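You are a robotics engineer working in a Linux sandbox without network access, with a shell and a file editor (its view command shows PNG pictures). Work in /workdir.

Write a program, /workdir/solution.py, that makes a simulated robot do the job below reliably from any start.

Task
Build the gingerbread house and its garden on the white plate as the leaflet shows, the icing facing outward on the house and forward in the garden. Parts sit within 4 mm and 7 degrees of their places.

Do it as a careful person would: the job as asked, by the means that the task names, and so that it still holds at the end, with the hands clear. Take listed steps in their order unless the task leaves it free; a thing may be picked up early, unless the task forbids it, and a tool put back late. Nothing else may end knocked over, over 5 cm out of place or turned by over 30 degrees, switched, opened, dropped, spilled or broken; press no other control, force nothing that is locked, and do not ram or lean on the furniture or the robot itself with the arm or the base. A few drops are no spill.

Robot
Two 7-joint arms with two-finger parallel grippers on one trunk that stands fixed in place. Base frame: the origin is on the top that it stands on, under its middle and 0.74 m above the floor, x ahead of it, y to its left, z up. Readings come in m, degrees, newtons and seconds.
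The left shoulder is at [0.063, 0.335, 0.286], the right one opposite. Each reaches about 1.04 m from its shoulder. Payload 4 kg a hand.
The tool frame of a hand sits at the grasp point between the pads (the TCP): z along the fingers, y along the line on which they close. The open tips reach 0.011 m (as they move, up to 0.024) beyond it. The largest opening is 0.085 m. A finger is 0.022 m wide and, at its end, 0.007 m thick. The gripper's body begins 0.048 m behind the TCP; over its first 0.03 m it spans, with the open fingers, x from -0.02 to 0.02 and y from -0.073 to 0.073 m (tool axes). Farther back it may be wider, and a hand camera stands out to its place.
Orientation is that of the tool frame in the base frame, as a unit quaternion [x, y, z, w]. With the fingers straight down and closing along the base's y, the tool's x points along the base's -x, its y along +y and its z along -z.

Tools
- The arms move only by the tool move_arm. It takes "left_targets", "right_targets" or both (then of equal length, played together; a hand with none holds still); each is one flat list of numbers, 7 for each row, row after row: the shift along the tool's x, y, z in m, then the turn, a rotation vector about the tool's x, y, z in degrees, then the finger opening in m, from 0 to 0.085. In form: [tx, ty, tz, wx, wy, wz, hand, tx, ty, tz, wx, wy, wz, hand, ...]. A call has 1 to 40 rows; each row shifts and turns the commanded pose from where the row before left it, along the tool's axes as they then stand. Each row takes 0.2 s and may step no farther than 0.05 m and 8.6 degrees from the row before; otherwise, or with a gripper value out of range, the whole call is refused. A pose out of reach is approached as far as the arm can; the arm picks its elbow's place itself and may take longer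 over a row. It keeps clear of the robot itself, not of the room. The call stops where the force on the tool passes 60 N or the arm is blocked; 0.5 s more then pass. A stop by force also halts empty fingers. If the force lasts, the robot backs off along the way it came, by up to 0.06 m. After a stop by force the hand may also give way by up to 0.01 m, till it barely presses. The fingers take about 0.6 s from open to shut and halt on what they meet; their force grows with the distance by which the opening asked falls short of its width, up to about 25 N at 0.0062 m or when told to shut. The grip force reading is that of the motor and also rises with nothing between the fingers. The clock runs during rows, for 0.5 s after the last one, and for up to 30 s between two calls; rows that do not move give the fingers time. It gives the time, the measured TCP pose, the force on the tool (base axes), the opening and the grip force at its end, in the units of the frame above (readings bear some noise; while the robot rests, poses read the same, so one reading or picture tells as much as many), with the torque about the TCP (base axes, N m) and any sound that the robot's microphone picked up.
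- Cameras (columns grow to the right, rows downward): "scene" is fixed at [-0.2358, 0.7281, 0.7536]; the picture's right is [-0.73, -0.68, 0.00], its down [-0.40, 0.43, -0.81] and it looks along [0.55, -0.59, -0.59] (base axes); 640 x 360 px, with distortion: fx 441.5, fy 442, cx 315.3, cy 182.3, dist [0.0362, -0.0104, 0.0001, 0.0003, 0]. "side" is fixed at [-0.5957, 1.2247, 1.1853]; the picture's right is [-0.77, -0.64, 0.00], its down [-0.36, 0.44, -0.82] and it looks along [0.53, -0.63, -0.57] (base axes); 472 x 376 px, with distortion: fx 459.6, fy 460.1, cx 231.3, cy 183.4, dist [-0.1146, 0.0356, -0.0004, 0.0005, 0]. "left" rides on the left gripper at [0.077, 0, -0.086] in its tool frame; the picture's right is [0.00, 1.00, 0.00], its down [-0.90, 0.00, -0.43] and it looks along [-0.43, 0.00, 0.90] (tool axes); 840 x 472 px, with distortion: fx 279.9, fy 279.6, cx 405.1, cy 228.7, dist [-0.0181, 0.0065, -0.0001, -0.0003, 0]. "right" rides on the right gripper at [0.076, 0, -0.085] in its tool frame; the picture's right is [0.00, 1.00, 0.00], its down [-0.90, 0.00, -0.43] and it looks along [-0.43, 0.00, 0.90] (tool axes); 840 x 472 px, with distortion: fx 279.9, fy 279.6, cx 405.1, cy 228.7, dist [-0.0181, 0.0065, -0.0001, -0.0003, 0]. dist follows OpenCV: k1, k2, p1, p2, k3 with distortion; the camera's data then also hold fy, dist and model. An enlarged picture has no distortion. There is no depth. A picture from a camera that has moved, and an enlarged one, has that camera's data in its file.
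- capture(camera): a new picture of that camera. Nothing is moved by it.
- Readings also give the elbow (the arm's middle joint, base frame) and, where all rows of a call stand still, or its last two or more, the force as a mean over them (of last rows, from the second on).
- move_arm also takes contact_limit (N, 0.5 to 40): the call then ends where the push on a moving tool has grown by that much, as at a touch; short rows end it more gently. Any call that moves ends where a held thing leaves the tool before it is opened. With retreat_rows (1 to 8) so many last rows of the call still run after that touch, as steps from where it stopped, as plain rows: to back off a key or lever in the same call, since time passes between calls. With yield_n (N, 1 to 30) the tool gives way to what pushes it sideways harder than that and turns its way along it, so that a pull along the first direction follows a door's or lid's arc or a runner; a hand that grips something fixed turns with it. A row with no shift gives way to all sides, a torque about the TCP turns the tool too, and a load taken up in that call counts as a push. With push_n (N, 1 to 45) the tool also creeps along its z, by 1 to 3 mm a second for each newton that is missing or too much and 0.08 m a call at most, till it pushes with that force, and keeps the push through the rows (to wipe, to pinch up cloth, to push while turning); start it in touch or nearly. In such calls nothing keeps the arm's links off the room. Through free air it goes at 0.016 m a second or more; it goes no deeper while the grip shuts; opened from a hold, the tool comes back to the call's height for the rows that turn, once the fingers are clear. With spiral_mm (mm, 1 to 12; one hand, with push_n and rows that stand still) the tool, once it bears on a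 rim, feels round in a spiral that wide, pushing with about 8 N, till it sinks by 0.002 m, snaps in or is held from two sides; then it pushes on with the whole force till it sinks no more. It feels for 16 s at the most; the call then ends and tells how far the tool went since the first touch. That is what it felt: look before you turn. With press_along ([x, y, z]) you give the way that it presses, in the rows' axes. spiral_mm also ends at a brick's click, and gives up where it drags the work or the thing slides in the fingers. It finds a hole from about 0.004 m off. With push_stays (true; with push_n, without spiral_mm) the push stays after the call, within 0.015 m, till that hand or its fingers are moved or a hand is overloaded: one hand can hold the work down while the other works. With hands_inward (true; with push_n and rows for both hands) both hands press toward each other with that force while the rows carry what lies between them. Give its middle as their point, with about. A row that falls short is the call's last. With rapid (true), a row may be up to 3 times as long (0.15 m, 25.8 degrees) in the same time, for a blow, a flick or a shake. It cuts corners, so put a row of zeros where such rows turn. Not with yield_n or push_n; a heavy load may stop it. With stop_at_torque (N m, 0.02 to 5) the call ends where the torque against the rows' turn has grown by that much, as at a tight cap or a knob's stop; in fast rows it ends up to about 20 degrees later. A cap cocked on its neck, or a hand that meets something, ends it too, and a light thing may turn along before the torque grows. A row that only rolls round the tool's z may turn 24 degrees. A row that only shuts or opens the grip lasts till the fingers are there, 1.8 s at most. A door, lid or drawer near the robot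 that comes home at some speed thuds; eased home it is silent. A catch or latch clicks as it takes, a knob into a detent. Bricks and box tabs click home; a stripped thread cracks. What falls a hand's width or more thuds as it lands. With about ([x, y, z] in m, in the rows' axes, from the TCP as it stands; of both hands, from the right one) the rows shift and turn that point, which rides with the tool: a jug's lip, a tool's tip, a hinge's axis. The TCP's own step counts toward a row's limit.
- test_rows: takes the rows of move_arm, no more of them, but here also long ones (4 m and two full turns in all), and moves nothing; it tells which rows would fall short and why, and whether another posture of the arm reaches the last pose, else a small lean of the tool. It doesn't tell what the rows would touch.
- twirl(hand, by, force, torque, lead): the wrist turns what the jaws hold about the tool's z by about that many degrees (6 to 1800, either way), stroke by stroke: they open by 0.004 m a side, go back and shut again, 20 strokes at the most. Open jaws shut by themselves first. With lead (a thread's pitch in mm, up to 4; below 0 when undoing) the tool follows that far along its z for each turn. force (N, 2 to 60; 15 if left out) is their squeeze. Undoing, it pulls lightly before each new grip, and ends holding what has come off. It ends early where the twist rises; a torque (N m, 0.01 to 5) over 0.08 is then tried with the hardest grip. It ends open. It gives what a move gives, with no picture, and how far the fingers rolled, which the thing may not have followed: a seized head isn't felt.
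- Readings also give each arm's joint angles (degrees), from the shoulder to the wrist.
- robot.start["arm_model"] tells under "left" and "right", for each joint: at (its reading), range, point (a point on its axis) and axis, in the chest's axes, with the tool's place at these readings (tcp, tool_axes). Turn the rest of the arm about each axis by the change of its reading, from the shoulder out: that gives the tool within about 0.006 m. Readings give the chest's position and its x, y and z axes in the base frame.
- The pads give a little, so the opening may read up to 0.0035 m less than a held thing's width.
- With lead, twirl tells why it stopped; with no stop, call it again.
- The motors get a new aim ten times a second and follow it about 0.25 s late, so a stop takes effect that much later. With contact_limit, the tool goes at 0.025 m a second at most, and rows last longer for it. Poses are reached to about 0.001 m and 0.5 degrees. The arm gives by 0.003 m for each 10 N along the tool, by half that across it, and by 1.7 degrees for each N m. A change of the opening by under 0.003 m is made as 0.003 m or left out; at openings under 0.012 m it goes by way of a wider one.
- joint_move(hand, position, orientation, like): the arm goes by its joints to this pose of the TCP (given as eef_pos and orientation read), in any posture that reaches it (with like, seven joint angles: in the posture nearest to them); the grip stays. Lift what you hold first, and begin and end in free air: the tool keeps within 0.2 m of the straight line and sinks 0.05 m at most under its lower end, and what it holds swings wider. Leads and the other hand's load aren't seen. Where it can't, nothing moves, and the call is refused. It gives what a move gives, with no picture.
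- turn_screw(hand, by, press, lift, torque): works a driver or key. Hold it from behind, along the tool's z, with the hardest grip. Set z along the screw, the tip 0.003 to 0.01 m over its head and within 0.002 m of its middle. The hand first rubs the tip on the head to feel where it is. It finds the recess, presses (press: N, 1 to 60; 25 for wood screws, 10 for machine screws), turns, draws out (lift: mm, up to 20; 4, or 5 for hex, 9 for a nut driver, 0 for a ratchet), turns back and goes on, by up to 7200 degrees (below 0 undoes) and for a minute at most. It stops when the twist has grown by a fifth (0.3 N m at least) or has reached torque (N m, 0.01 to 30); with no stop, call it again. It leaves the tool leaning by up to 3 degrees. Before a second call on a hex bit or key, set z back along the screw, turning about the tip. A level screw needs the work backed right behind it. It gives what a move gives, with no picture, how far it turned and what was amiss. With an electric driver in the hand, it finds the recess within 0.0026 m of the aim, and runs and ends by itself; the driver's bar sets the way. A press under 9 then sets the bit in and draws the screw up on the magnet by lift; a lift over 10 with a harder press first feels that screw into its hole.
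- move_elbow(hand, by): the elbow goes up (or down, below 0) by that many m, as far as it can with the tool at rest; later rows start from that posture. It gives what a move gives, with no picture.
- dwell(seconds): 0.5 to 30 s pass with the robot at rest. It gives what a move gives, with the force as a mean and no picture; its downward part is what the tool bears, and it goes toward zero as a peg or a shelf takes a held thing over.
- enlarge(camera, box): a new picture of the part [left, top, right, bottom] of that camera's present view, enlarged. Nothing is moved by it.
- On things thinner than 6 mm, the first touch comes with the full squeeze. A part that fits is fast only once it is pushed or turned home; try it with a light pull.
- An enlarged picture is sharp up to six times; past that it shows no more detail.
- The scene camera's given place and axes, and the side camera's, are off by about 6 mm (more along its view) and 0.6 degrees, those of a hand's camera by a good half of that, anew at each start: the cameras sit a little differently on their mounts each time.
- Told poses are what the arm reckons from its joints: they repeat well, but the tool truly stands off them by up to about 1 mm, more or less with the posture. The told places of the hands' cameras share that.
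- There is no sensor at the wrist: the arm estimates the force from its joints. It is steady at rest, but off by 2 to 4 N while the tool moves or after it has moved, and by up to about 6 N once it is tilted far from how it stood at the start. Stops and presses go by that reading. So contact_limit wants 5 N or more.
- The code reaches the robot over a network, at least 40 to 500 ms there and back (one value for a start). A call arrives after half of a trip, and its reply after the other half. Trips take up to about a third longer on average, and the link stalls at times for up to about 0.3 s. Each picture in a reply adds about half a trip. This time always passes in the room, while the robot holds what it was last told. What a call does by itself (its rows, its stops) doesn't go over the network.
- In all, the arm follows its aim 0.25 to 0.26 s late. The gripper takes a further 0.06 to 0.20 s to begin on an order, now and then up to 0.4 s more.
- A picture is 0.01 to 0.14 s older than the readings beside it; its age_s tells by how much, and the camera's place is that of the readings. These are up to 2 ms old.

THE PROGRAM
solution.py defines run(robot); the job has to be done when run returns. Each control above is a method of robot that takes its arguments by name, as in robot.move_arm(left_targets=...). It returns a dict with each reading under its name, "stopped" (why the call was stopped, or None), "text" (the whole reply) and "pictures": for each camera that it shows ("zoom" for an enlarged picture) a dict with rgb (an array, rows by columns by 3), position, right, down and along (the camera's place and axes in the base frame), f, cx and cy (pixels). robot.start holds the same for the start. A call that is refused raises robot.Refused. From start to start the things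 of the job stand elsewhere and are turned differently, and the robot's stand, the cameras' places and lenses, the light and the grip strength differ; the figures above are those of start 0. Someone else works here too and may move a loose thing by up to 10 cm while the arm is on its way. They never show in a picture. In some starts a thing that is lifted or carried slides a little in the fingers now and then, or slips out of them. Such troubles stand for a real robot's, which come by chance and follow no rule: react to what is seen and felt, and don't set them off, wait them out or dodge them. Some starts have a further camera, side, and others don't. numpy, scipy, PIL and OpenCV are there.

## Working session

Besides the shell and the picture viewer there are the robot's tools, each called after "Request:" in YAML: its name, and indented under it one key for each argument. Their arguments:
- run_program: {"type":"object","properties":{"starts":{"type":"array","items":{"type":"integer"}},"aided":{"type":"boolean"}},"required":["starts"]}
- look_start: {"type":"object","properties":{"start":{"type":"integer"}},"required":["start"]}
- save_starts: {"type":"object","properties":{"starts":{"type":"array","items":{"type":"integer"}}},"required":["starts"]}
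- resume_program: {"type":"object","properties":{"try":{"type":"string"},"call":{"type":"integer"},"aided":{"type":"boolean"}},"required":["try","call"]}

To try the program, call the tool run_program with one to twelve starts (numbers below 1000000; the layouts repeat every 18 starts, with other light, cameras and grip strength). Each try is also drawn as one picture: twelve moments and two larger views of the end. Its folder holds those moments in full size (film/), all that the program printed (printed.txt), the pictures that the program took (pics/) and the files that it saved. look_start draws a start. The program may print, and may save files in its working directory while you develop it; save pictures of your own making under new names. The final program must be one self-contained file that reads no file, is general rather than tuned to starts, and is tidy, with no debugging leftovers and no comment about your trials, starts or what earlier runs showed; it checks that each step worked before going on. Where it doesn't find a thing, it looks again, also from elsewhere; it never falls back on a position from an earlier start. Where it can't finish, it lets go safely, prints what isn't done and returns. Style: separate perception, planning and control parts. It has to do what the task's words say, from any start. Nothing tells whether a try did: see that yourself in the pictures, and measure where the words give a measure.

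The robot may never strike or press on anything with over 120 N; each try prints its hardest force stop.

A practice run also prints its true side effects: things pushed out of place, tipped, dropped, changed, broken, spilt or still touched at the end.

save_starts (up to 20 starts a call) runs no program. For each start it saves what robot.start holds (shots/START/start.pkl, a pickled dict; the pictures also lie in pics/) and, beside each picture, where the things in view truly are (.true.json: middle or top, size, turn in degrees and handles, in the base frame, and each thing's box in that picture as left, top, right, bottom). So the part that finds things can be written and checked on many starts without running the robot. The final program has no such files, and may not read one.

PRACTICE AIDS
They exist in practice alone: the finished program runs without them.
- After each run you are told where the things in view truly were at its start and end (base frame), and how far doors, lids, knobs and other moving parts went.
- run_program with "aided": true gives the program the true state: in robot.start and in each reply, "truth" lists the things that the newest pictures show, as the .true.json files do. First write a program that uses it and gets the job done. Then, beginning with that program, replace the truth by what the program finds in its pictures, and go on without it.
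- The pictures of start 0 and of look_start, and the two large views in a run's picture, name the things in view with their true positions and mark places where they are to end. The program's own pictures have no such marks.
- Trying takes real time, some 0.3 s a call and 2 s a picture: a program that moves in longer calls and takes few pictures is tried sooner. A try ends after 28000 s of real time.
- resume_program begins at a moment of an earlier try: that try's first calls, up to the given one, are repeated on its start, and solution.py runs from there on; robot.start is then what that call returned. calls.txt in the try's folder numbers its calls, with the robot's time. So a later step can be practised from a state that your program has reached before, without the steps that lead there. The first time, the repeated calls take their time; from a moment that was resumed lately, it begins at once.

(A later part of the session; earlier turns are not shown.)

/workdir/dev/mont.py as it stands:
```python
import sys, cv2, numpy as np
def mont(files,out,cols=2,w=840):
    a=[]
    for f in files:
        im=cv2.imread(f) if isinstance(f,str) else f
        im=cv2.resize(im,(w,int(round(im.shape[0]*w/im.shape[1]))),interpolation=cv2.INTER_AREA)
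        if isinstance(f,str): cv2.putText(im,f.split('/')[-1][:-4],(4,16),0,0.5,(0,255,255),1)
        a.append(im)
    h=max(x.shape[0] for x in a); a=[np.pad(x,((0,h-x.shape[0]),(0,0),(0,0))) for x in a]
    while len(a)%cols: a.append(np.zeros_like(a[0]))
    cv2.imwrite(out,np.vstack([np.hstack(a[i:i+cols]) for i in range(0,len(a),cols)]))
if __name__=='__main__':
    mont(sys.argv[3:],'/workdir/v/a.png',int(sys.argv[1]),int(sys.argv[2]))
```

View /workdir/v/a.png

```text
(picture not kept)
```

```bash
cd /workdir; cat src/s3_perception.py
```

```text
# ==================================================================================================
# Perception
# ==================================================================================================

GOOD_FIT = 0.5


def leeway(x, y, z, roll, pitch, yaw):
    """How far a pose may be off, from millimetres and degrees."""
    return np.r_[np.array([x, y, z]) * MM, np.radians([roll, pitch, yaw])] + 1e-7


class View:
    """An undistorted picture with its camera's pose and the known bodies that block its sight."""

    def __init__(self, picture, correction=np.eye(4), blockers=NO_BALLS):
        u, _, v = np.linalg.svd(np.column_stack([picture["right"], picture["down"], picture["along"]]))
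        self.told = make_pose(u @ v, picture["position"])
        self.pose = self.told @ correction
        self.f, self.middle = picture["f"], np.array([picture["cx"], picture["cy"]])
        self.rgb = np.asarray(picture["rgb"], np.float32)
        self.blockers, self.biscuits = blockers, NO_BALLS
        self.maps = colour_maps(self.rgb)

    def among(self, parts, blockers=NO_BALLS):
        """This view with other things in it that may hide what is looked for, or be mistaken for it."""
        view = copy.copy(self)
        bodies = join_balls([blockers] + [part.balls for part in parts]) + [0, 0, 0, MM]
        view.blockers = join_balls([self.blockers, bodies])
        view.biscuits = join_balls([part.balls for part in parts if part.shape in (ROOF, *UPRIGHT_BISCUITS)])
        return view

    @property
    def eye(self):
        return self.pose[:3, 3]

    def project(self, points):
        local = transform(inverse(self.pose), points)
        return self.f * local[..., :2] / np.maximum(local[..., 2:], 1e-3) + self.middle

    def pixel_size(self, points):
        return np.maximum(dot(points - self.eye, self.pose[:3, 2]), 0.01) / self.f

    def sample(self, image, points):
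        """The image's values at a table of points; not a number outside the picture."""
        pixels = self.project(points).astype(np.float32)
        return cv2.remap(image, pixels, None, cv2.INTER_LINEAR, borderValue=(np.nan,) * 4)

    def shows(self, points):
        pixels = self.project(points)
        inside = np.all((pixels > 4) & (pixels < np.array(self.rgb.shape[1::-1]) - 5), axis=1)
        return inside & ~hidden(points, self.eye, self.blockers)


def colour_maps(rgb):
    """How much each pixel looks like each of the kit's colours, whatever the brightness."""
    smooth = cv2.GaussianBlur(rgb, (0, 0), 0.8)
    red, green, blue = np.moveaxis(np.log(np.maximum(smooth - 0.6 * np.percentile(smooth, 0.3), 0) + 6), 2, 0)
    a, b = red - green, green - blue
    maps = {
        "brown": ramp(a, 0.25, 0.4) * ramp(b, 0.1, 0.22) * ramp(b - a, 0.35, 0.2) * ramp(a - b, 0.7, 0.5),
        "red": ramp(a - b, 0.4, 0.7) * ramp(b, -0.35, -0.2),
        "yellow": ramp(b - a, 0.35, 0.6) * ramp(a, -0.15, 0.0),
        "green": ramp(-a, 0.3, 0.5) * ramp(b, 0.2, 0.4),
        "white": smooth.min(2),
        "tone": np.log(cv2.GaussianBlur(rgb, (0, 0), 1.5) + 10),
    }
    maps["biscuit"] = np.maximum(maps["brown"], maps["green"])
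    pale = ramp(np.hypot(a, b), 0.3, 0.15)
    surroundings = cv2.medianBlur(maps["white"].astype(np.uint8), 41) + 1.0
    maps["pale"] = (pale * ramp(maps["white"] / surroundings, 1.1, 1.3)).astype(np.float32)
    maps["striped"] = np.maximum(maps["red"], maps["pale"])
    maps["striped"] = cv2.morphologyEx(maps["striped"], cv2.MORPH_CLOSE, np.ones((3, 3)))
    filled = np.max([maps[name] for name in ("biscuit", "red", "yellow")], axis=0)
    maps["solid"] = cv2.morphologyEx(filled, cv2.MORPH_CLOSE, np.ones((5, 5)))
    return maps


# ---- Fitting a shape to the edges in pictures ----

@dataclass
class Edges:
    """Silhouette points of a shape in one view, and how far out along their normals the edges lie."""
    points: np.ndarray
    normals: np.ndarray
    offsets: np.ndarray
    pixel: np.ndarray
    expected: int

    def matches(self):
        return int(np.sum(np.abs(self.offsets) < 0.35 * MM + self.pixel))


def step_strength(view, colour, ladder):
    """For each rung of each ladder of points, how clearly the colour ends there."""
    def either_side(values):
        return (values[:, :-6] + values[:, 1:-5]) / 2, (values[:, 5:-1] + values[:, 6:]) / 2

    if colour == "stick":
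        inner, outer = either_side(view.sample(view.maps["tone"], ladder))
        change = np.abs(inner - outer).max(2)
        return 0.35 * np.sqrt(change / 0.06) * ramp(np.ptp(inner, axis=2), 0.35, 0.25)
    inner, outer = either_side(view.sample(view.maps[colour], ladder))
    if colour == "white":
        return 1.6 * (inner - outer) / (np.fmax.reduce(inner, axis=1, keepdims=True) + 1)
    return inner - outer


def find_edges(view, colour, points, normals, reach):
    """Offsets along the normals at which the colour ends; not a number where it doesn't."""
    def ladder(steps):
        return points[:, None] + (steps * pixel[:, None])[..., None] * normals[:, None]

    pixel = view.pixel_size(points)
    rungs = int(np.clip(np.ceil(reach / np.median(pixel)), 2, 80))
    steps = np.arange(-rungs - 4, rungs + 5)
    strength = np.nan_to_num(step_strength(view, colour, ladder(steps)))
    best = np.argmax(strength - 0.3 * np.abs(steps[3:-3]) / rungs * strength.max(1, keepdims=True), axis=1)
    found = strength[np.arange(len(points)), best] > 0.35
    offsets = steps[3:-3][best].astype(float)
    for _ in range(2):
        rgb = view.sample(view.rgb, ladder(offsets[:, None] + np.arange(-4, 5)))
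        inner, outer = rgb[:, :2].mean(1, keepdims=True), rgb[:, -2:].mean(1, keepdims=True)
        share = dot(rgb[:, 2:-2] - outer, inner - outer) / (dot(inner - outer, inner - outer) + 1)
        offsets += np.nan_to_num(np.clip(share, 0, 1).sum(1) - 2.5)
    return np.where(found, offsets * pixel, np.nan)


def trace(view, shape, pose, reach):
    points, normals, offsets = [np.zeros((0, 3))], [np.zeros((0, 3))], [np.zeros(0)]
    for colour, local_points, local_normals in shape.contours(transform(inverse(pose), view.eye)):
        where, outward = transform(pose, local_points), local_normals @ pose[:3, :3].T
        seen = view.shows(where)
        if colour == "biscuit":
            seen &= ~hidden(where + MM * outward, view.eye, view.biscuits, behind=0.3)
        if seen.any():
            points.append(where[seen])
            normals.append(outward[seen])
            offsets.append(find_edges(view, colour, where[seen], outward[seen], reach))
    points, normals, offsets = map(np.concatenate, (points, normals, offsets))
    found = np.isfinite(offsets)
    return Edges(points[found], normals[found], offsets[found], view.pixel_size(points[found]), len(points))


def levers(edges, frame):
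    """How the edges move along their normals for a small step expressed in a frame."""
    axes = frame[:3, :3]
    return np.hstack([edges.normals @ axes, np.cross(edges.points - frame[:3, 3], edges.normals) @ axes])


def robust_step(traces, jacobians, so_far, spread, reach):
    """The step that best explains the offsets, given a prior; each view's edges may swell a little."""
    pixel = np.concatenate([edges.pixel for edges in traces])
    offsets = np.concatenate([edges.offsets for edges in traces]) / pixel
    swell = np.repeat(np.eye(len(traces)), [len(edges.pixel) for edges in traces], axis=0)
    design = np.hstack([np.vstack(jacobians) / pixel[:, None], swell])
    stiffness = np.r_[spread, np.full(len(traces), 0.2)] ** -2.0
    pull = -stiffness * np.r_[so_far, np.zeros(len(traces))]
    step = np.zeros(design.shape[1])
    for tolerance in (0.8, 0.5, 0.3, 0.2):
        scale = np.maximum(tolerance * reach / pixel, 0.6)
        weighted = design.T / (1 + ((offsets - design @ step) / scale) ** 2) ** 2
        step = np.linalg.solve(weighted @ design + np.diag(stiffness), weighted @ offsets + pull)
    return step[:len(spread)]


def narrowing(reach):
    return np.r_[reach, np.geomspace(reach, 0.8 * MM, 2 + int(np.log2(reach / (0.8 * MM)) * 1.3))]


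@dataclass
class Fit:
    pose: np.ndarray
    traces: list

    @property
    def in_sight(self):
        return sum(edges.expected for edges in self.traces)

    @property
    def quality(self):
        """The share of the silhouette in sight that lies on an edge."""
        return sum(edges.matches() for edges in self.traces) / max(self.in_sight, 20)


def fit(shape, guess, views, spread, reach, frame=None):
    """Fits a shape's pose to the views. The spread is about the frame: by default level, at its centre."""
    frame = shift(*transform(guess, shape.centre)) if frame is None else frame
    local, step = inverse(frame) @ guess, np.zeros(6)
    for window in narrowing(reach):
        traces = [trace(view, shape, frame @ nudge(step) @ local, window) for view in views]
        jacobians = [levers(edges, frame @ shift(*step[:3])) for edges in traces]
        step += robust_step(traces, jacobians, step, spread, window)
    return Fit(frame @ nudge(step) @ local, traces)


def best_of(fits):
    return max(fits, key=lambda found: found.quality)


def calibrate(views, plate):
    """The correction of a hand camera's mount and the plate's pose, from that camera's views of it."""
    arm_error = leeway(0.3, 0.3, 0.3, 0.05, 0.05, 0.05)
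    spread = np.r_[leeway(20, 20, 0.6, 0.05, 0.05, 10), leeway(4, 4, 5, 0.4, 0.4, 0.4)]
    spread = np.r_[spread, np.tile(arm_error, len(views))]
    step = np.zeros(len(spread))
    for window in np.r_[narrowing(8 * MM), 0.8 * MM]:
        pose = plate @ nudge(step)
        traces = [trace(view, PLATE, pose, window) for view in views]
        jacobians = [np.hstack([levers(edges, pose), np.kron(np.r_[1, own], -levers(edges, view.pose))])
                     for edges, view, own in zip(traces, views, np.eye(len(views)))]
        step += robust_step(traces, jacobians, step, spread, window)
        for view, own_error in zip(views, step[12:].reshape(-1, 6)):
            view.pose = view.told @ nudge(step[6:12] + own_error)
    return nudge(step[6:12]), Fit(plate @ nudge(step), traces)


# ---- Searching for things ----

def find_plate(view, around, built):
    """The plate's pose from its pattern of dark slots, within 0.4 m of a point and with what is built on it."""
    pitch = 2.5 * MM
    xs, ys = (middle + np.arange(-160, 161) * pitch for middle in around[:2])
    above = view.sample(view.maps["white"], grid(xs, ys, [PLATE_TOP]).reshape(len(xs), len(ys), 3))
    above = cv2.GaussianBlur(np.log(np.nan_to_num(above, nan=np.nanmedian(above)) + 20), (0, 0), 0.8)
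    inner, outer = (PLATE.rim[::2] + side * 3.5 * MM * PLATE.rim_normals[::2] for side in (-1, 1))
    peaks = []
    for yaw in range(0, 360, 3):
        kernel = np.zeros((141, 141), np.float32)
        for points, weight in ((inner, 1), (outer, -1)):
            cells = np.round(transform(turn("z", yaw), points) / pitch).astype(int) + 70
            np.add.at(kernel, (cells[:, 0], cells[:, 1]), weight)
        score = cv2.filter2D(above, -1, kernel, borderType=cv2.BORDER_REPLICATE)
        i, j = np.unravel_index(np.argmax(score), score.shape)
        peaks.append((score[i, j], shift(xs[i], ys[j], PLATE_TOP) @ turn("z", yaw)))
    guesses = [pose for _, pose in sorted(peaks, key=lambda peak: -peak[0])[:6]]
    found = best_of(fit(PLATE, guess, [view.among(parts_on(guess, built))], leeway(20, 20, 6, 0.5, 0.5, 5), 6 * MM)
                    for guess in guesses)
    return Fit(levelled(found.pose, [shift(z=PLATE_TOP)]), found.traces)


def register(view, plate, near):
    """The plate's pose as one view shows it, most exactly near a point; None if it is not there any more."""
    found = fit(PLATE, plate, [view], leeway(1.5, 1.5, 1, 0.15, 0.15, 0.4), 3 * MM, shift(*near[:2], PLATE_TOP))
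    log('   plate q %.2f n %d' % (found.quality, found.in_sight), step6(inverse(plate) @ found.pose))  #DBG
    _D['plate_trace'] = found.traces[0]  #DBG
    if found.in_sight < 30:
        return found.pose if found.quality > 0.8 else plate
    return found.pose if found.quality > 0.6 else None


def parts_on(plate, built):
    return [Part(place.shape, plate @ pose) for place, pose in built.items()]


def levelled(pose, rests):
    """The pose with the height and the lean of the resting pose that is most like it."""
    rest = min(rests, key=lambda rest: length(rest[2] - pose[2]) + 20 * abs(rest[2, 3] - pose[2, 3]))
    turned = pose[:3, :3] @ rest[:3, :3].T
    yaw = np.degrees(np.arctan2(turned[1, 0] - turned[0, 1], turned[0, 0] + turned[1, 1]))
    return make_pose(turn("z", yaw)[:3, :3] @ rest[:3, :3], np.r_[pose[:2, 3], rest[2, 3]])


class Hull:
    """Level slices of the space over the table, marked where all views show a colour."""
    PITCH, RISE, CELLS = 2 * MM, 3 * MM, 171
    SEEN_AS = {"biscuit": "solid", "stick": "pale"}

    def __init__(self, views, around):
        self.views, self.slices = views, {}
        self.xs, self.ys = (middle + np.arange(-self.CELLS, self.CELLS + 1) * self.PITCH for middle in around[:2])

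    def slice(self, colour, height):
        key = self.SEEN_AS.get(colour, colour), round(height / self.RISE)
        if key not in self.slices:
            points = grid(self.xs, self.ys, [key[1] * self.RISE]).reshape(len(self.xs), len(self.ys), 3)
            seen = np.array([view.sample(view.maps[key[0]], points) for view in self.views])
            least = np.sort(seen, axis=0)[:2]
            self.slices[key] = np.nan_to_num(0.75 * least[0] + 0.25 * least[1])
        return self.slices[key]

    def candidates(self, shape, rest, count):
        """The poses, each a resting pose turned and shifted over the table, that suit the slices best."""
        probes = probes_of(shape, rest)
        anchor = probes[0][1]
        marked = self.slice(probes[0][0], anchor[2]) > 0.6
        cells = np.argwhere(marked[46:-46, 46:-46]) + 46
        yaws = np.arange(0, 360 if shape in LOLLIPOPS or shape.foot and rest[2, 2] < 0.5 else 180, 5)
        turns = np.array([turn("z", yaw)[:2, :2] for yaw in yaws])
        score = np.zeros((len(cells), len(yaws)), np.float32)
        for colour, point, weight in probes:
            offset = np.round(turns @ (point - anchor)[:2] / self.PITCH).astype(int)
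            score += weight * self.slice(colour, point[2])[cells[:, :1] + offset[:, 0], cells[:, 1:] + offset[:, 1]]
        poses = []
        while len(poses) < count and score.size and score.max() > 0.35:
            i, j = np.unravel_index(np.argmax(score), score.shape)
            where = shift(self.xs[cells[i, 0]], self.ys[cells[i, 1]])
            poses.append(where @ turn("z", yaws[j]) @ shift(-anchor[0], -anchor[1]) @ rest)
            score[np.linalg.norm(cells - cells[i], axis=1) * self.PITCH < 22 * MM] = 0
        return poses


def probes_of(shape, rest):
    """Weighted points that should, or should not, show a colour; the first is the most central."""
    probes = []
    floor = TRAY_FLOOR + HOLDER_HEIGHT if rest[2, 2] > 0.9 else -1.0
    around = np.array([direction(azimuth, 0) for azimuth in range(0, 360, 45)])
    for solid in shape.solids:
        balls = move_balls(rest, solid.balls())
        balls = balls[balls[:, 2] > floor]
        inner = balls[np.argsort(np.linalg.norm(balls[:, :3] - balls[:, :3].mean(0), axis=1)), :3]
        outer = (inner[:, None] + (balls[0, 3] + 6 * MM) * around).reshape(-1, 3)
        outer = outer[cKDTree(inner).query(outer)[0] > balls[0, 3] + 5 * MM]
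        for points, weight in ((inner, 1.0), (outer, -0.7)):
            points = points[np.linspace(0, len(points) - 1, min(len(points), 50)).astype(int)]
            probes += [(solid.colour, point, weight / len(points) / len(shape.solids)) for point in points]
    return probes


def resting_poses(shape):
    """The ways in which a part stands or lies on its tray."""
    on_tray = shift(z=TRAY_FLOOR)
    if shape is ROOF:
        return [on_tray @ shift(z=SKIN) @ turn("x", -90)]
    if shape is CANDY:
        return [shift(z=21 * MM)]
    if shape in LOLLIPOPS:
        return [on_tray, on_tray @ shift(z=2.7 * MM) @ turn("y", 81.5)]
    return [on_tray]


def holder_balls(part):
    """The holder or the slot that an upright part stands in."""
    if part.lies or part.shape in (ROOF, CANDY):
        return NO_BALLS
    end, side = part.shape.foot + 1.5 * MM, 4.5 * MM
    points = grid(span(-end, end, 4 * MM), [-side, side], [3 * MM, HOLDER_HEIGHT - 3 * MM])
    return move_balls(part.pose, as_balls(points, 3 * MM))


def refit(part, views, others, reach=6 * MM, spread=leeway(8, 8, 0.1, 0.15, 0.15, 8)):
    """Fits a part that is at rest near its known pose."""
    return fit(part.shape, part.pose, [view.among(others, holder_balls(part)) for view in views], spread, reach)


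def refit_built(place, pose, plate, views, others):
    """Fits a part that was last seen at a pose on the plate. That it has not moved gets the benefit of the doubt."""
    unmoved = refit(Part(place.shape, plate @ pose), views, others, 1.5 * MM, leeway(0.5, 0.5, 0.3, 0.5, 0.5, 0.5))
    if unmoved.quality > 0.8:
        return unmoved
    moved = best_of(refit(Part(place.shape, plate @ guess), views, others, 4 * MM, leeway(3, 3, 3, 3, 3, 3))
                    for guess in (pose, place.pose))
    return moved if moved.quality > unmoved.quality + 0.15 else unmoved


def face_colours(part, views, others, side):
    """The shares of a biscuit's face that are decorated, red and yellow; None if no view shows it well."""
    points = transform(part.pose, part.shape.solids[0].face(3.5 * MM, 1.5 * MM) + [0, side * SKIN, 0])
    samples = []
    for view in views:
        seen = view.among(others, holder_balls(part) + [0, 0, 0, MM]).shows(points)
        if seen.mean() > 0.45 and angle_between(view.eye - part.centre, side * part.pose[:3, 1]) < 72:
            white, red, yellow, green = (view.sample(view.maps[name], points[None, seen])
                                         for name in ("white", "red", "yellow", "green"))
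            iced = (white > 1.35 * np.percentile(white, 30) + 12) | (np.max([red, yellow, green], axis=0) > 0.6)
            samples.append([iced.mean(), np.mean(red > 0.6), np.mean(yellow > 0.6)])
    return np.mean(samples, axis=0) if samples else None


def identify(part, views, others):
    """Turns a biscuit's frame so that its icing is toward -y and tells the gables apart, if the views allow."""
    if part.shape not in UPRIGHT_BISCUITS:
        return part
    front, back = (face_colours(part, views, others, side) for side in (-1, 1))
    iced = [0.05 if face is None else face[0] for face in (front, back)]
    if abs(iced[0] - iced[1]) < 0.035:
        return None
    pose, face = (part.pose, front) if iced[0] > iced[1] else (part.pose @ turn("z", 180), back)
    if part.shape not in (WINDOW_GABLE, DOOR_GABLE):
        return Part(part.shape, pose)
    if face is None or abs(face[1] - face[2]) < 0.015:
        return None
    return Part(DOOR_GABLE if face[1] > face[2] else WINDOW_GABLE, pose)


def has_stripes(part, views):
    """Whether a candy stick shows both red and white in every view that it is in."""
    axis = part.balls[None, :, :3]
    shares = [[np.mean(view.sample(view.maps[name], axis) > 0.4) for name in ("red", "pale")]
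              for view in views if view.shows(axis[0]).all()]
    return bool(shares) and np.min(np.median(shares, axis=0)) > 0.12


def find_parts(views, around, wanted, known=()):
    """The parts of the wanted shapes that the views show, apart from those already known."""
    hull, proposals, parts = Hull(views, around), [], []
    for shape in dict.fromkeys(WINDOW_GABLE if shape is DOOR_GABLE else shape for shape in wanted):
        for rest in resting_poses(shape):
            proposals += [(shape, refit(Part(shape, pose), views, [], spread=leeway(8, 8, 1.2, 0.7, 0.7, 8)))
                          for pose in hull.candidates(shape, rest, 6)]
    for shape, alone in sorted(proposals, key=lambda proposal: -proposal[1].quality):
        part, others = Part(shape, levelled(alone.pose, resting_poses(shape))), [*known, *parts]
        if alone.quality > 0.3 and not any(overlap(part, other) for other in others):
            found = refit(part, views, others, 3 * MM)
            part.pose = found.pose
            part.quality = found.quality  #DBG
            if found.quality > GOOD_FIT and found.in_sight > alone.in_sight / 2:
                parts += [part] * bool(shape is not CANDY or has_stripes(part, views))
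    return parts


def overlap(part, other):
    return np.mean(cKDTree(other.balls[:, :3]).query(part.balls[:, :3])[0] < 5 * MM) > 0.15


def find_clutter(views, part, others):
    """Holders and rests near a part that lies on a tray: all that every view shows in a colour unlike the floor's."""
    x, y, _ = part.centre
    points = grid(span(x - 0.07, x + 0.07, 2 * MM), span(y - 0.07, y + 0.07, 2 * MM), [TRAY_FLOOR + 10 * MM])
    own, unlike = part.balls + [0, 0, 0, 2 * MM], []
    for view in views:
        tones = view.sample(view.maps["tone"], points[None])[0]
        tones[~view.among(others).shows(points) | hidden(points, view.eye, own, behind=0.03)] = np.nan
        tints = tones - tones.mean(1, keepdims=True)
        unlike.append(np.ptp(tints - np.nanmedian(tints, axis=0), axis=1))
    marked = (np.fmin.reduce(unlike) > 0.13) & (np.isfinite(unlike).sum(0) > 1)
    return as_balls(points[marked] + 2 * MM * UP, 2.5 * MM)
```

```bash
cd /workdir; python3 dev/mont.py 3 620 runs/018_start64/k{190,191,200,201,202,204,205,206,209,210,211,213}_put.jpg; cat src/s4_planning.py | sed -n 1,260p
```

```text
# ==================================================================================================
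# Planning
# ==================================================================================================

FINGER_TIP = 24 * MM
WIDE_OPEN = 85 * MM
OPEN_BY = 9 * MM
BACK_OFF = 45 * MM
HEADROOM = 0.14
REST = np.radians([-35, 5, 0, 80, 0, 95, 0])
MAST = as_balls([(0, 0, 0.02), (0, 0, 0.08), (0, 0, 0.13)], 0.062)
MAST = join_balls([MAST, as_balls([(-0.45 * rise, 0, 0.14 + rise) for rise in span(0.03, 0.7, 0.04)], 0.04)])


# ---- The arms ----

def hand_balls(opening):
    """The gripper, its camera and the wrist, in the tool's frame."""
    half, tip = opening / MM / 2, FINGER_TIP / MM - 13 * (max(opening - 10 * MM, 0) / (75 * MM)) ** 2
    links = np.linspace((half + 14, tip - 40), (55 + half / 5, -62), 5).tolist() + [(46, -74), (32, -85)]
    finger = [(x, half + 3.5, tip - back, 3.5) for x in (-7.8, -2.6, 2.6, 7.8) for back in (3.2, 9)]
    finger += [(x, half + 8, tip - back, 6) for x in (-5.5, 5.5) for back in (12, 20, 28, 35)]
    finger += [(x, y, z, 10) for x in (-8, 8) for y, z in links]
    body = [(0, 0, -72, 24), (0, 0, -105, 40), (0, 0, -135, 40), (-38, 0, -101, 26), (84, 0, -98, 27),
            (55, 0, -118, 24), (55, -18, -180, 34), (55, 18, -180, 34)]
    body += [(0, 0, z, 50) for z in (-180, -225, -270, -310)]
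    return np.array(finger + [(x, -y, z, r) for x, y, z, r in finger] + body) * MM


class Kinematics:
    """One arm's joints, from the robot's own model of it. Joint angles are in radians here."""

    def __init__(self, start, side):
        model = start["arm_model"][side]
        chest = make_pose(np.array(start["chest axes"]).T, start["chest position"])
        self.zero, self.limits = np.radians(model["at"]), np.radians(model["range"])
        self.limits[3, 0] = np.radians(12)
        self.axes = unit(np.array(model["axis"]) @ chest[:3, :3].T)
        self.points = transform(chest, model["point"])
        self.tool = make_pose(Rotation.from_quat(start[side + "_orientation"]).as_matrix(), start[side + "_eef_pos"])
        self.shoulder = self.points[1]
        self.upper_arm, self.forearm = (np.linalg.norm(self.points[i + 2] - self.points[i]) for i in (1, 3))
        self.wrist_to_tool = np.linalg.norm(self.tool[:3, 3] - self.points[5])
        self.column = as_balls([(*self.shoulder[:2], z) for z in span(0.0, self.shoulder[2], 0.05)], 0.056)

    def forward(self, joints):
        """Tool poses, and the joints' points and axes, for a stack of postures."""
        chain, points, axes = np.tile(np.eye(4), (len(joints), 1, 1)), [], []
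        for point, axis, angles in zip(self.points, self.axes, (joints - self.zero).T):
            points.append(chain[:, :3, :3] @ point + chain[:, :3, 3])
            axes.append(chain[:, :3, :3] @ axis)
            link = np.tile(np.eye(4), (len(joints), 1, 1))
            link[:, :3, :3] = Rotation.from_rotvec(angles[:, None] * axis).as_matrix()
            link[:, :3, 3] = point - link[:, :3, :3] @ point
            chain = chain @ link
        return chain @ self.tool, np.stack(points, 1), np.stack(axes, 1)

    def solve(self, tools):
        """Elbow-up postures for a stack of tool poses, and their degrees to the nearest joint limit."""
        def angle_about(axis, first, second):
            return np.arctan2(dot(np.cross(first, second), axis), dot(first, second))

        wrist = tools[:, :3, 3] - self.wrist_to_tool * tools[:, :3, 2]
        reach, a, b = wrist - self.shoulder, self.upper_arm, self.forearm
        far = np.clip(np.linalg.norm(reach, axis=1), 0.15, a + b - 0.004)
        joints = np.zeros((len(tools), 7))
        joints[:, 0] = np.sign(self.axes[0, 2]) * np.arctan2(reach[:, 1], reach[:, 0])
        joints[:, 1] = np.radians(angle_between(reach, UP)) - np.arccos((a * a + far * far - b * b) / (2 * a * far))
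        joints[:, 3] = np.pi - np.arccos((a * a + b * b - far * far) / (2 * a * b))
        for _ in range(3):
            _, points, axes = self.forward(joints)
            rates = np.cross(axes[:, [0, 1, 3]], points[:, 5:6] - points[:, [0, 1, 3]])
            normal = rates @ rates.transpose(0, 2, 1) + 1e-5 * np.eye(3)
            step = np.linalg.solve(normal, rates @ (wrist - points[:, 5])[..., None])
            joints[:, [0, 1, 3]] += np.clip(step[..., 0], -0.4, 0.4)
        reached, points, axes = self.forward(joints)
        hinge = unit(np.cross(reached[:, :3, 2], tools[:, :3, 2]))
        joints[:, 4] = angle_about(axes[:, 4], axes[:, 5], hinge)
        joints[:, 5] = angle_about(hinge, reached[:, :3, 2], tools[:, :3, 2])
        flipped = np.abs(joints[:, 4]) > np.radians(125)
        joints[flipped, 4] -= np.pi * np.sign(joints[flipped, 4])
        joints[flipped, 5] *= -1
        reached, _, axes = self.forward(joints)
        joints[:, 6] = angle_about(axes[:, 6], reached[:, :3, 0], tools[:, :3, 0])
        miss = np.linalg.norm(self.forward(joints)[0][:, :3, 3] - tools[:, :3, 3], axis=1)
        margin = np.degrees(np.minimum(joints - self.limits[:, 0], self.limits[:, 1] - joints).min(1))
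        margin = np.minimum(margin, np.degrees(np.abs(joints[:, 5])) - 10)
        return joints, np.where(miss < 4 * MM, margin, -90.0)

    def body(self, joints, in_tool):
        """For a stack of postures, the balls that ride on the tool followed by those of the links."""
        tools, points, _ = self.forward(joints)
        shoulder, elbow, wrist = points[:, 1], points[:, 3], points[:, 5]
        links = np.concatenate([np.linspace(shoulder, elbow, 9)[2:], np.linspace(elbow, wrist, 7)[1:]])
        links = np.concatenate([links, np.full(links.shape[:2] + (1,), 0.055)], axis=2).transpose(1, 0, 2)
        return np.concatenate([move_balls(tools, in_tool), links], axis=1)


# ---- What is in the way ----

class Obstacles:
    """What one arm has to keep clear of. Beyond the far edge of the work, unknown things may stand."""
    FAR = 40 * MM

    def __init__(self, balls, column, far_edge, floor=TRAY_FLOOR):
        fine = balls[:, 3] < 9 * MM
        self.fine, self.coarse = balls[fine], balls[~fine]
        self.column, self.far_edge, self.floor = column, far_edge, floor
        self.tree = cKDTree(self.fine[:, :3])

    def gap(self, bodies):
        """The least distance of each body in a stack from the known obstacles and from the trays."""
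        def against(balls, others):
            these, those = balls[..., :3], others[:, :3]
            squares = dot(these, these)[..., None] - 2 * these @ those.T + dot(those, those)
            return (np.sqrt(np.maximum(squares, 0)) - others[:, 3] - balls[..., 3:]).min((1, 2))

        slim = bodies[0, :, 3] < 9 * MM
        over_floor = bodies[..., 2] - bodies[..., 3] - np.where(slim, self.floor, 25 * MM)
        distance, nearest = self.tree.query(bodies[..., :3], distance_upper_bound=0.07)
        to_fine = distance - np.r_[self.fine[:, 3], 0.0][nearest] - bodies[..., 3]
        on_hand = bodies[:, ~slim & (bodies[0, :, 3] < 0.054)]
        gaps = [over_floor.min(1), to_fine.min(1), against(bodies, self.coarse), against(on_hand, self.column)]
        return np.minimum(np.min(gaps, axis=0), self.FAR)

    def height(self, bodies, near_floor=HEADROOM):
        """How far each body stays above anything that could stand unnoticed on the table."""
        beyond = bodies[..., 0] + bodies[..., 3] - self.far_edge
        floor = np.where(beyond > 0, HEADROOM + 0.15 * ramp(beyond, 0.08, 0.17), near_floor)
        return (bodies[..., 2] - bodies[..., 3] - floor).min(1)

    def room(self, bodies):
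        """The clearance for free motion, which stays above the work."""
        return np.minimum(self.gap(bodies) - 20 * MM, self.height(bodies))


class World:
    """What is known of the table. Each arm keeps its own pose of the plate, as the two differ slightly."""

    def __init__(self, arms):
        self.arms, self.plates = arms, {}
        self.loose, self.built = [], {}
        self.clutter, self.vacant = NO_BALLS, []
        self.far_edge = 0.4
        self.failed = []

    def other(self, arm):
        return self.arms[1 - self.arms.index(arm)]

    def parts(self, arm, but=None):
        return [part for part in self.loose if part is not but] + parts_on(self.plates.get(arm), self.built)

    def open_places(self):
        """The empty places of the first step of the leaflet that has any."""
        steps = ([place for place in step if place not in self.built] for step in LEAFLET)
        return next(filter(None, steps), [])

    def lacking(self):
        """The shapes that are still needed but are neither in a hand nor known to lie anywhere."""
        at_hand = [part for part in self.loose + [arm.held for arm in self.arms] if part and part.sure]
        needed = Counter(place.shape for place in ALL_PLACES if place not in self.built)
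        return list(needed - Counter(part.shape for part in at_hand))

    def adopt(self, arm, part):
        """Notes a part that has been found: as built if it sits in a place of its own, else as loose."""
        pose = inverse(self.plates[arm]) @ part.pose
        for place in ALL_PLACES:
            if place.shape is part.shape and part.sure and place not in self.built and place.holds(pose):
                self.built[place] = pose
                return
        self.loose.append(part)

    def obstacles(self, arm, but=None, other_postures=None):
        """All that an arm must avoid but one part; the other arm counts in the given postures or as it stands."""
        balls = [part.balls for part in self.parts(arm, but)]
        balls += [self.clutter, MAST, self.other(arm).balls(other_postures)]
        floor = min(TRAY_FLOOR, np.min(but.balls[:, 2] - but.balls[:, 3])) if but else TRAY_FLOOR
        return Obstacles(join_balls(balls), arm.kinematics.column, self.far_edge, floor)


def plan_routes(kinematics, start, goal, in_tool, obstacles):
    """Lists of postures that lead from start to goal through free air by straight joint motion, simplest first."""
    def room(first, last):
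        steps = np.linspace(first, last, 2 + int(np.degrees(np.abs(last - first).max()) / 3))
        return obstacles.room(kinematics.body(steps, in_tool)).min()

    needed = min(room(start, start), room(goal, goal), 0.0) - 6 * MM
    ends = kinematics.forward(np.array([start, goal]))[0]
    lifts = [kinematics.solve(shifted(ends, rise * UP)) for rise in (0.06, 0.14)]
    first, last = ([[]] + [[joints[i]] for joints, margin in lifts if margin[i] > 2] for i in (0, 1))
    rests = [np.r_[base, REST[1:6], roll] for base in (REST[0], start[0], goal[0]) for roll in (start[6], goal[6])]
    for middle in [[]] + [[posture] for posture in rests]:
        routes = ([start, *before, *middle, *after, goal] for before, after in itertools.product(first, last))
        free = (route for route in routes if all(room(a, b) >= needed for a, b in zip(route, route[1:])))
        yield from itertools.islice(free, 1)


# ---- Views ----

def camera_pose(eye, target, roll=0.0, squint=0.0):
    """A hand camera's pose that has the target in the part of its picture which the fingers leave free."""
    along = unit(target - eye)
    right = unit(np.cross(UP, along))
    level = make_pose(np.column_stack([right, np.cross(along, right), along]), eye)
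    return level @ turn("z", roll) @ turn("y", squint) @ turn("x", -14)


def eyes_near(target, azimuth, elevation, distance):
    """Camera places about a wished-for one, each with the cost of its departure."""
    return [(target + (distance + farther) * direction(azimuth + turned, min(elevation + raised, 86)),
             abs(turned) / 15 + raised / 8 + farther / 0.05)
            for turned in (0, -15, 15, -30, 30, -50, 50) for raised in (0, 8, 16) for farther in (0, 0.05, 0.1)]


def sight_share(part, eye, blockers=NO_BALLS, backdrop=NO_BALLS):
    """The share of a part's lower silhouette that an eye can see, and tell from what is behind it."""
    contours = part.shape.contours(transform(inverse(part.pose), eye))
    points = transform(part.pose, np.vstack([points for _, points, _ in contours]))
    points = points[points[:, 2] < part.balls[:, 2].min() + 35 * MM][::2]
    lost = np.maximum(hidden(points, eye, blockers), 0.7 * hidden(points, eye, backdrop, behind=0.3))
    return np.sum(1.0 - lost) / max(len(points), 20)


def eyes_beside(part, other_eye, blockers, backdrop):
    """Camera places that see a held part across another eye's line of sight."""
    foot = part.centre
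    foot[2] = part.balls[:, 2].min() + 15 * MM
    other = unit((other_eye - foot) * [1, 1, 0])
    eyes = []
    for azimuth, elevation in itertools.product(range(0, 360, 15), (28, 38, 48, 58)):
        across = length(np.cross(other, direction(azimuth, 0)))
        if across > 0.55:
            way = direction(azimuth, elevation)
            share = sight_share(part, foot + 0.3 * way, blockers, backdrop)
            cost = 6 * (1 - across) + 8 * (1 - share) + elevation / 20
            eyes += [(foot + distance * way, cost + distance / 0.1) for distance in (0.26, 0.33, 0.4) if share > 0.25]
    return foot, eyes


def plan_views(arm, target, eyes, rolls, squints, obstacles):
    """The postures that give one of the views: best first, and last those to which the straight way is blocked."""
    def free(postures):
        return obstacles.room(arm.kinematics.body(postures, arm.in_tool())) > 0 if len(postures) else []

    views = [(eye, roll, squint, cost + abs(squint) / 40)
             for (eye, cost), roll, squint in itertools.product(eyes, rolls, squints)]
    if not views:
        return
    tools = np.array([camera_pose(eye, target, roll, squint) for eye, roll, squint, _ in views]) @ inverse(arm.camera)
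    joints, margin = arm.kinematics.solve(tools)
    costs = np.array([view[3] for view in views]) + np.degrees(np.abs(joints - arm.joints).max(1)) / 90
    joints, blocked = joints[margin > 5][np.argsort(costs[margin > 5])], []
    for batch in np.split(joints, range(40, len(joints), 40)):
        for posture in batch[free(batch)]:
            if free(np.linspace(arm.joints, posture, 8)[3:-1]).all():
                yield posture
            else:
                blocked.append(posture)
    yield from blocked
```

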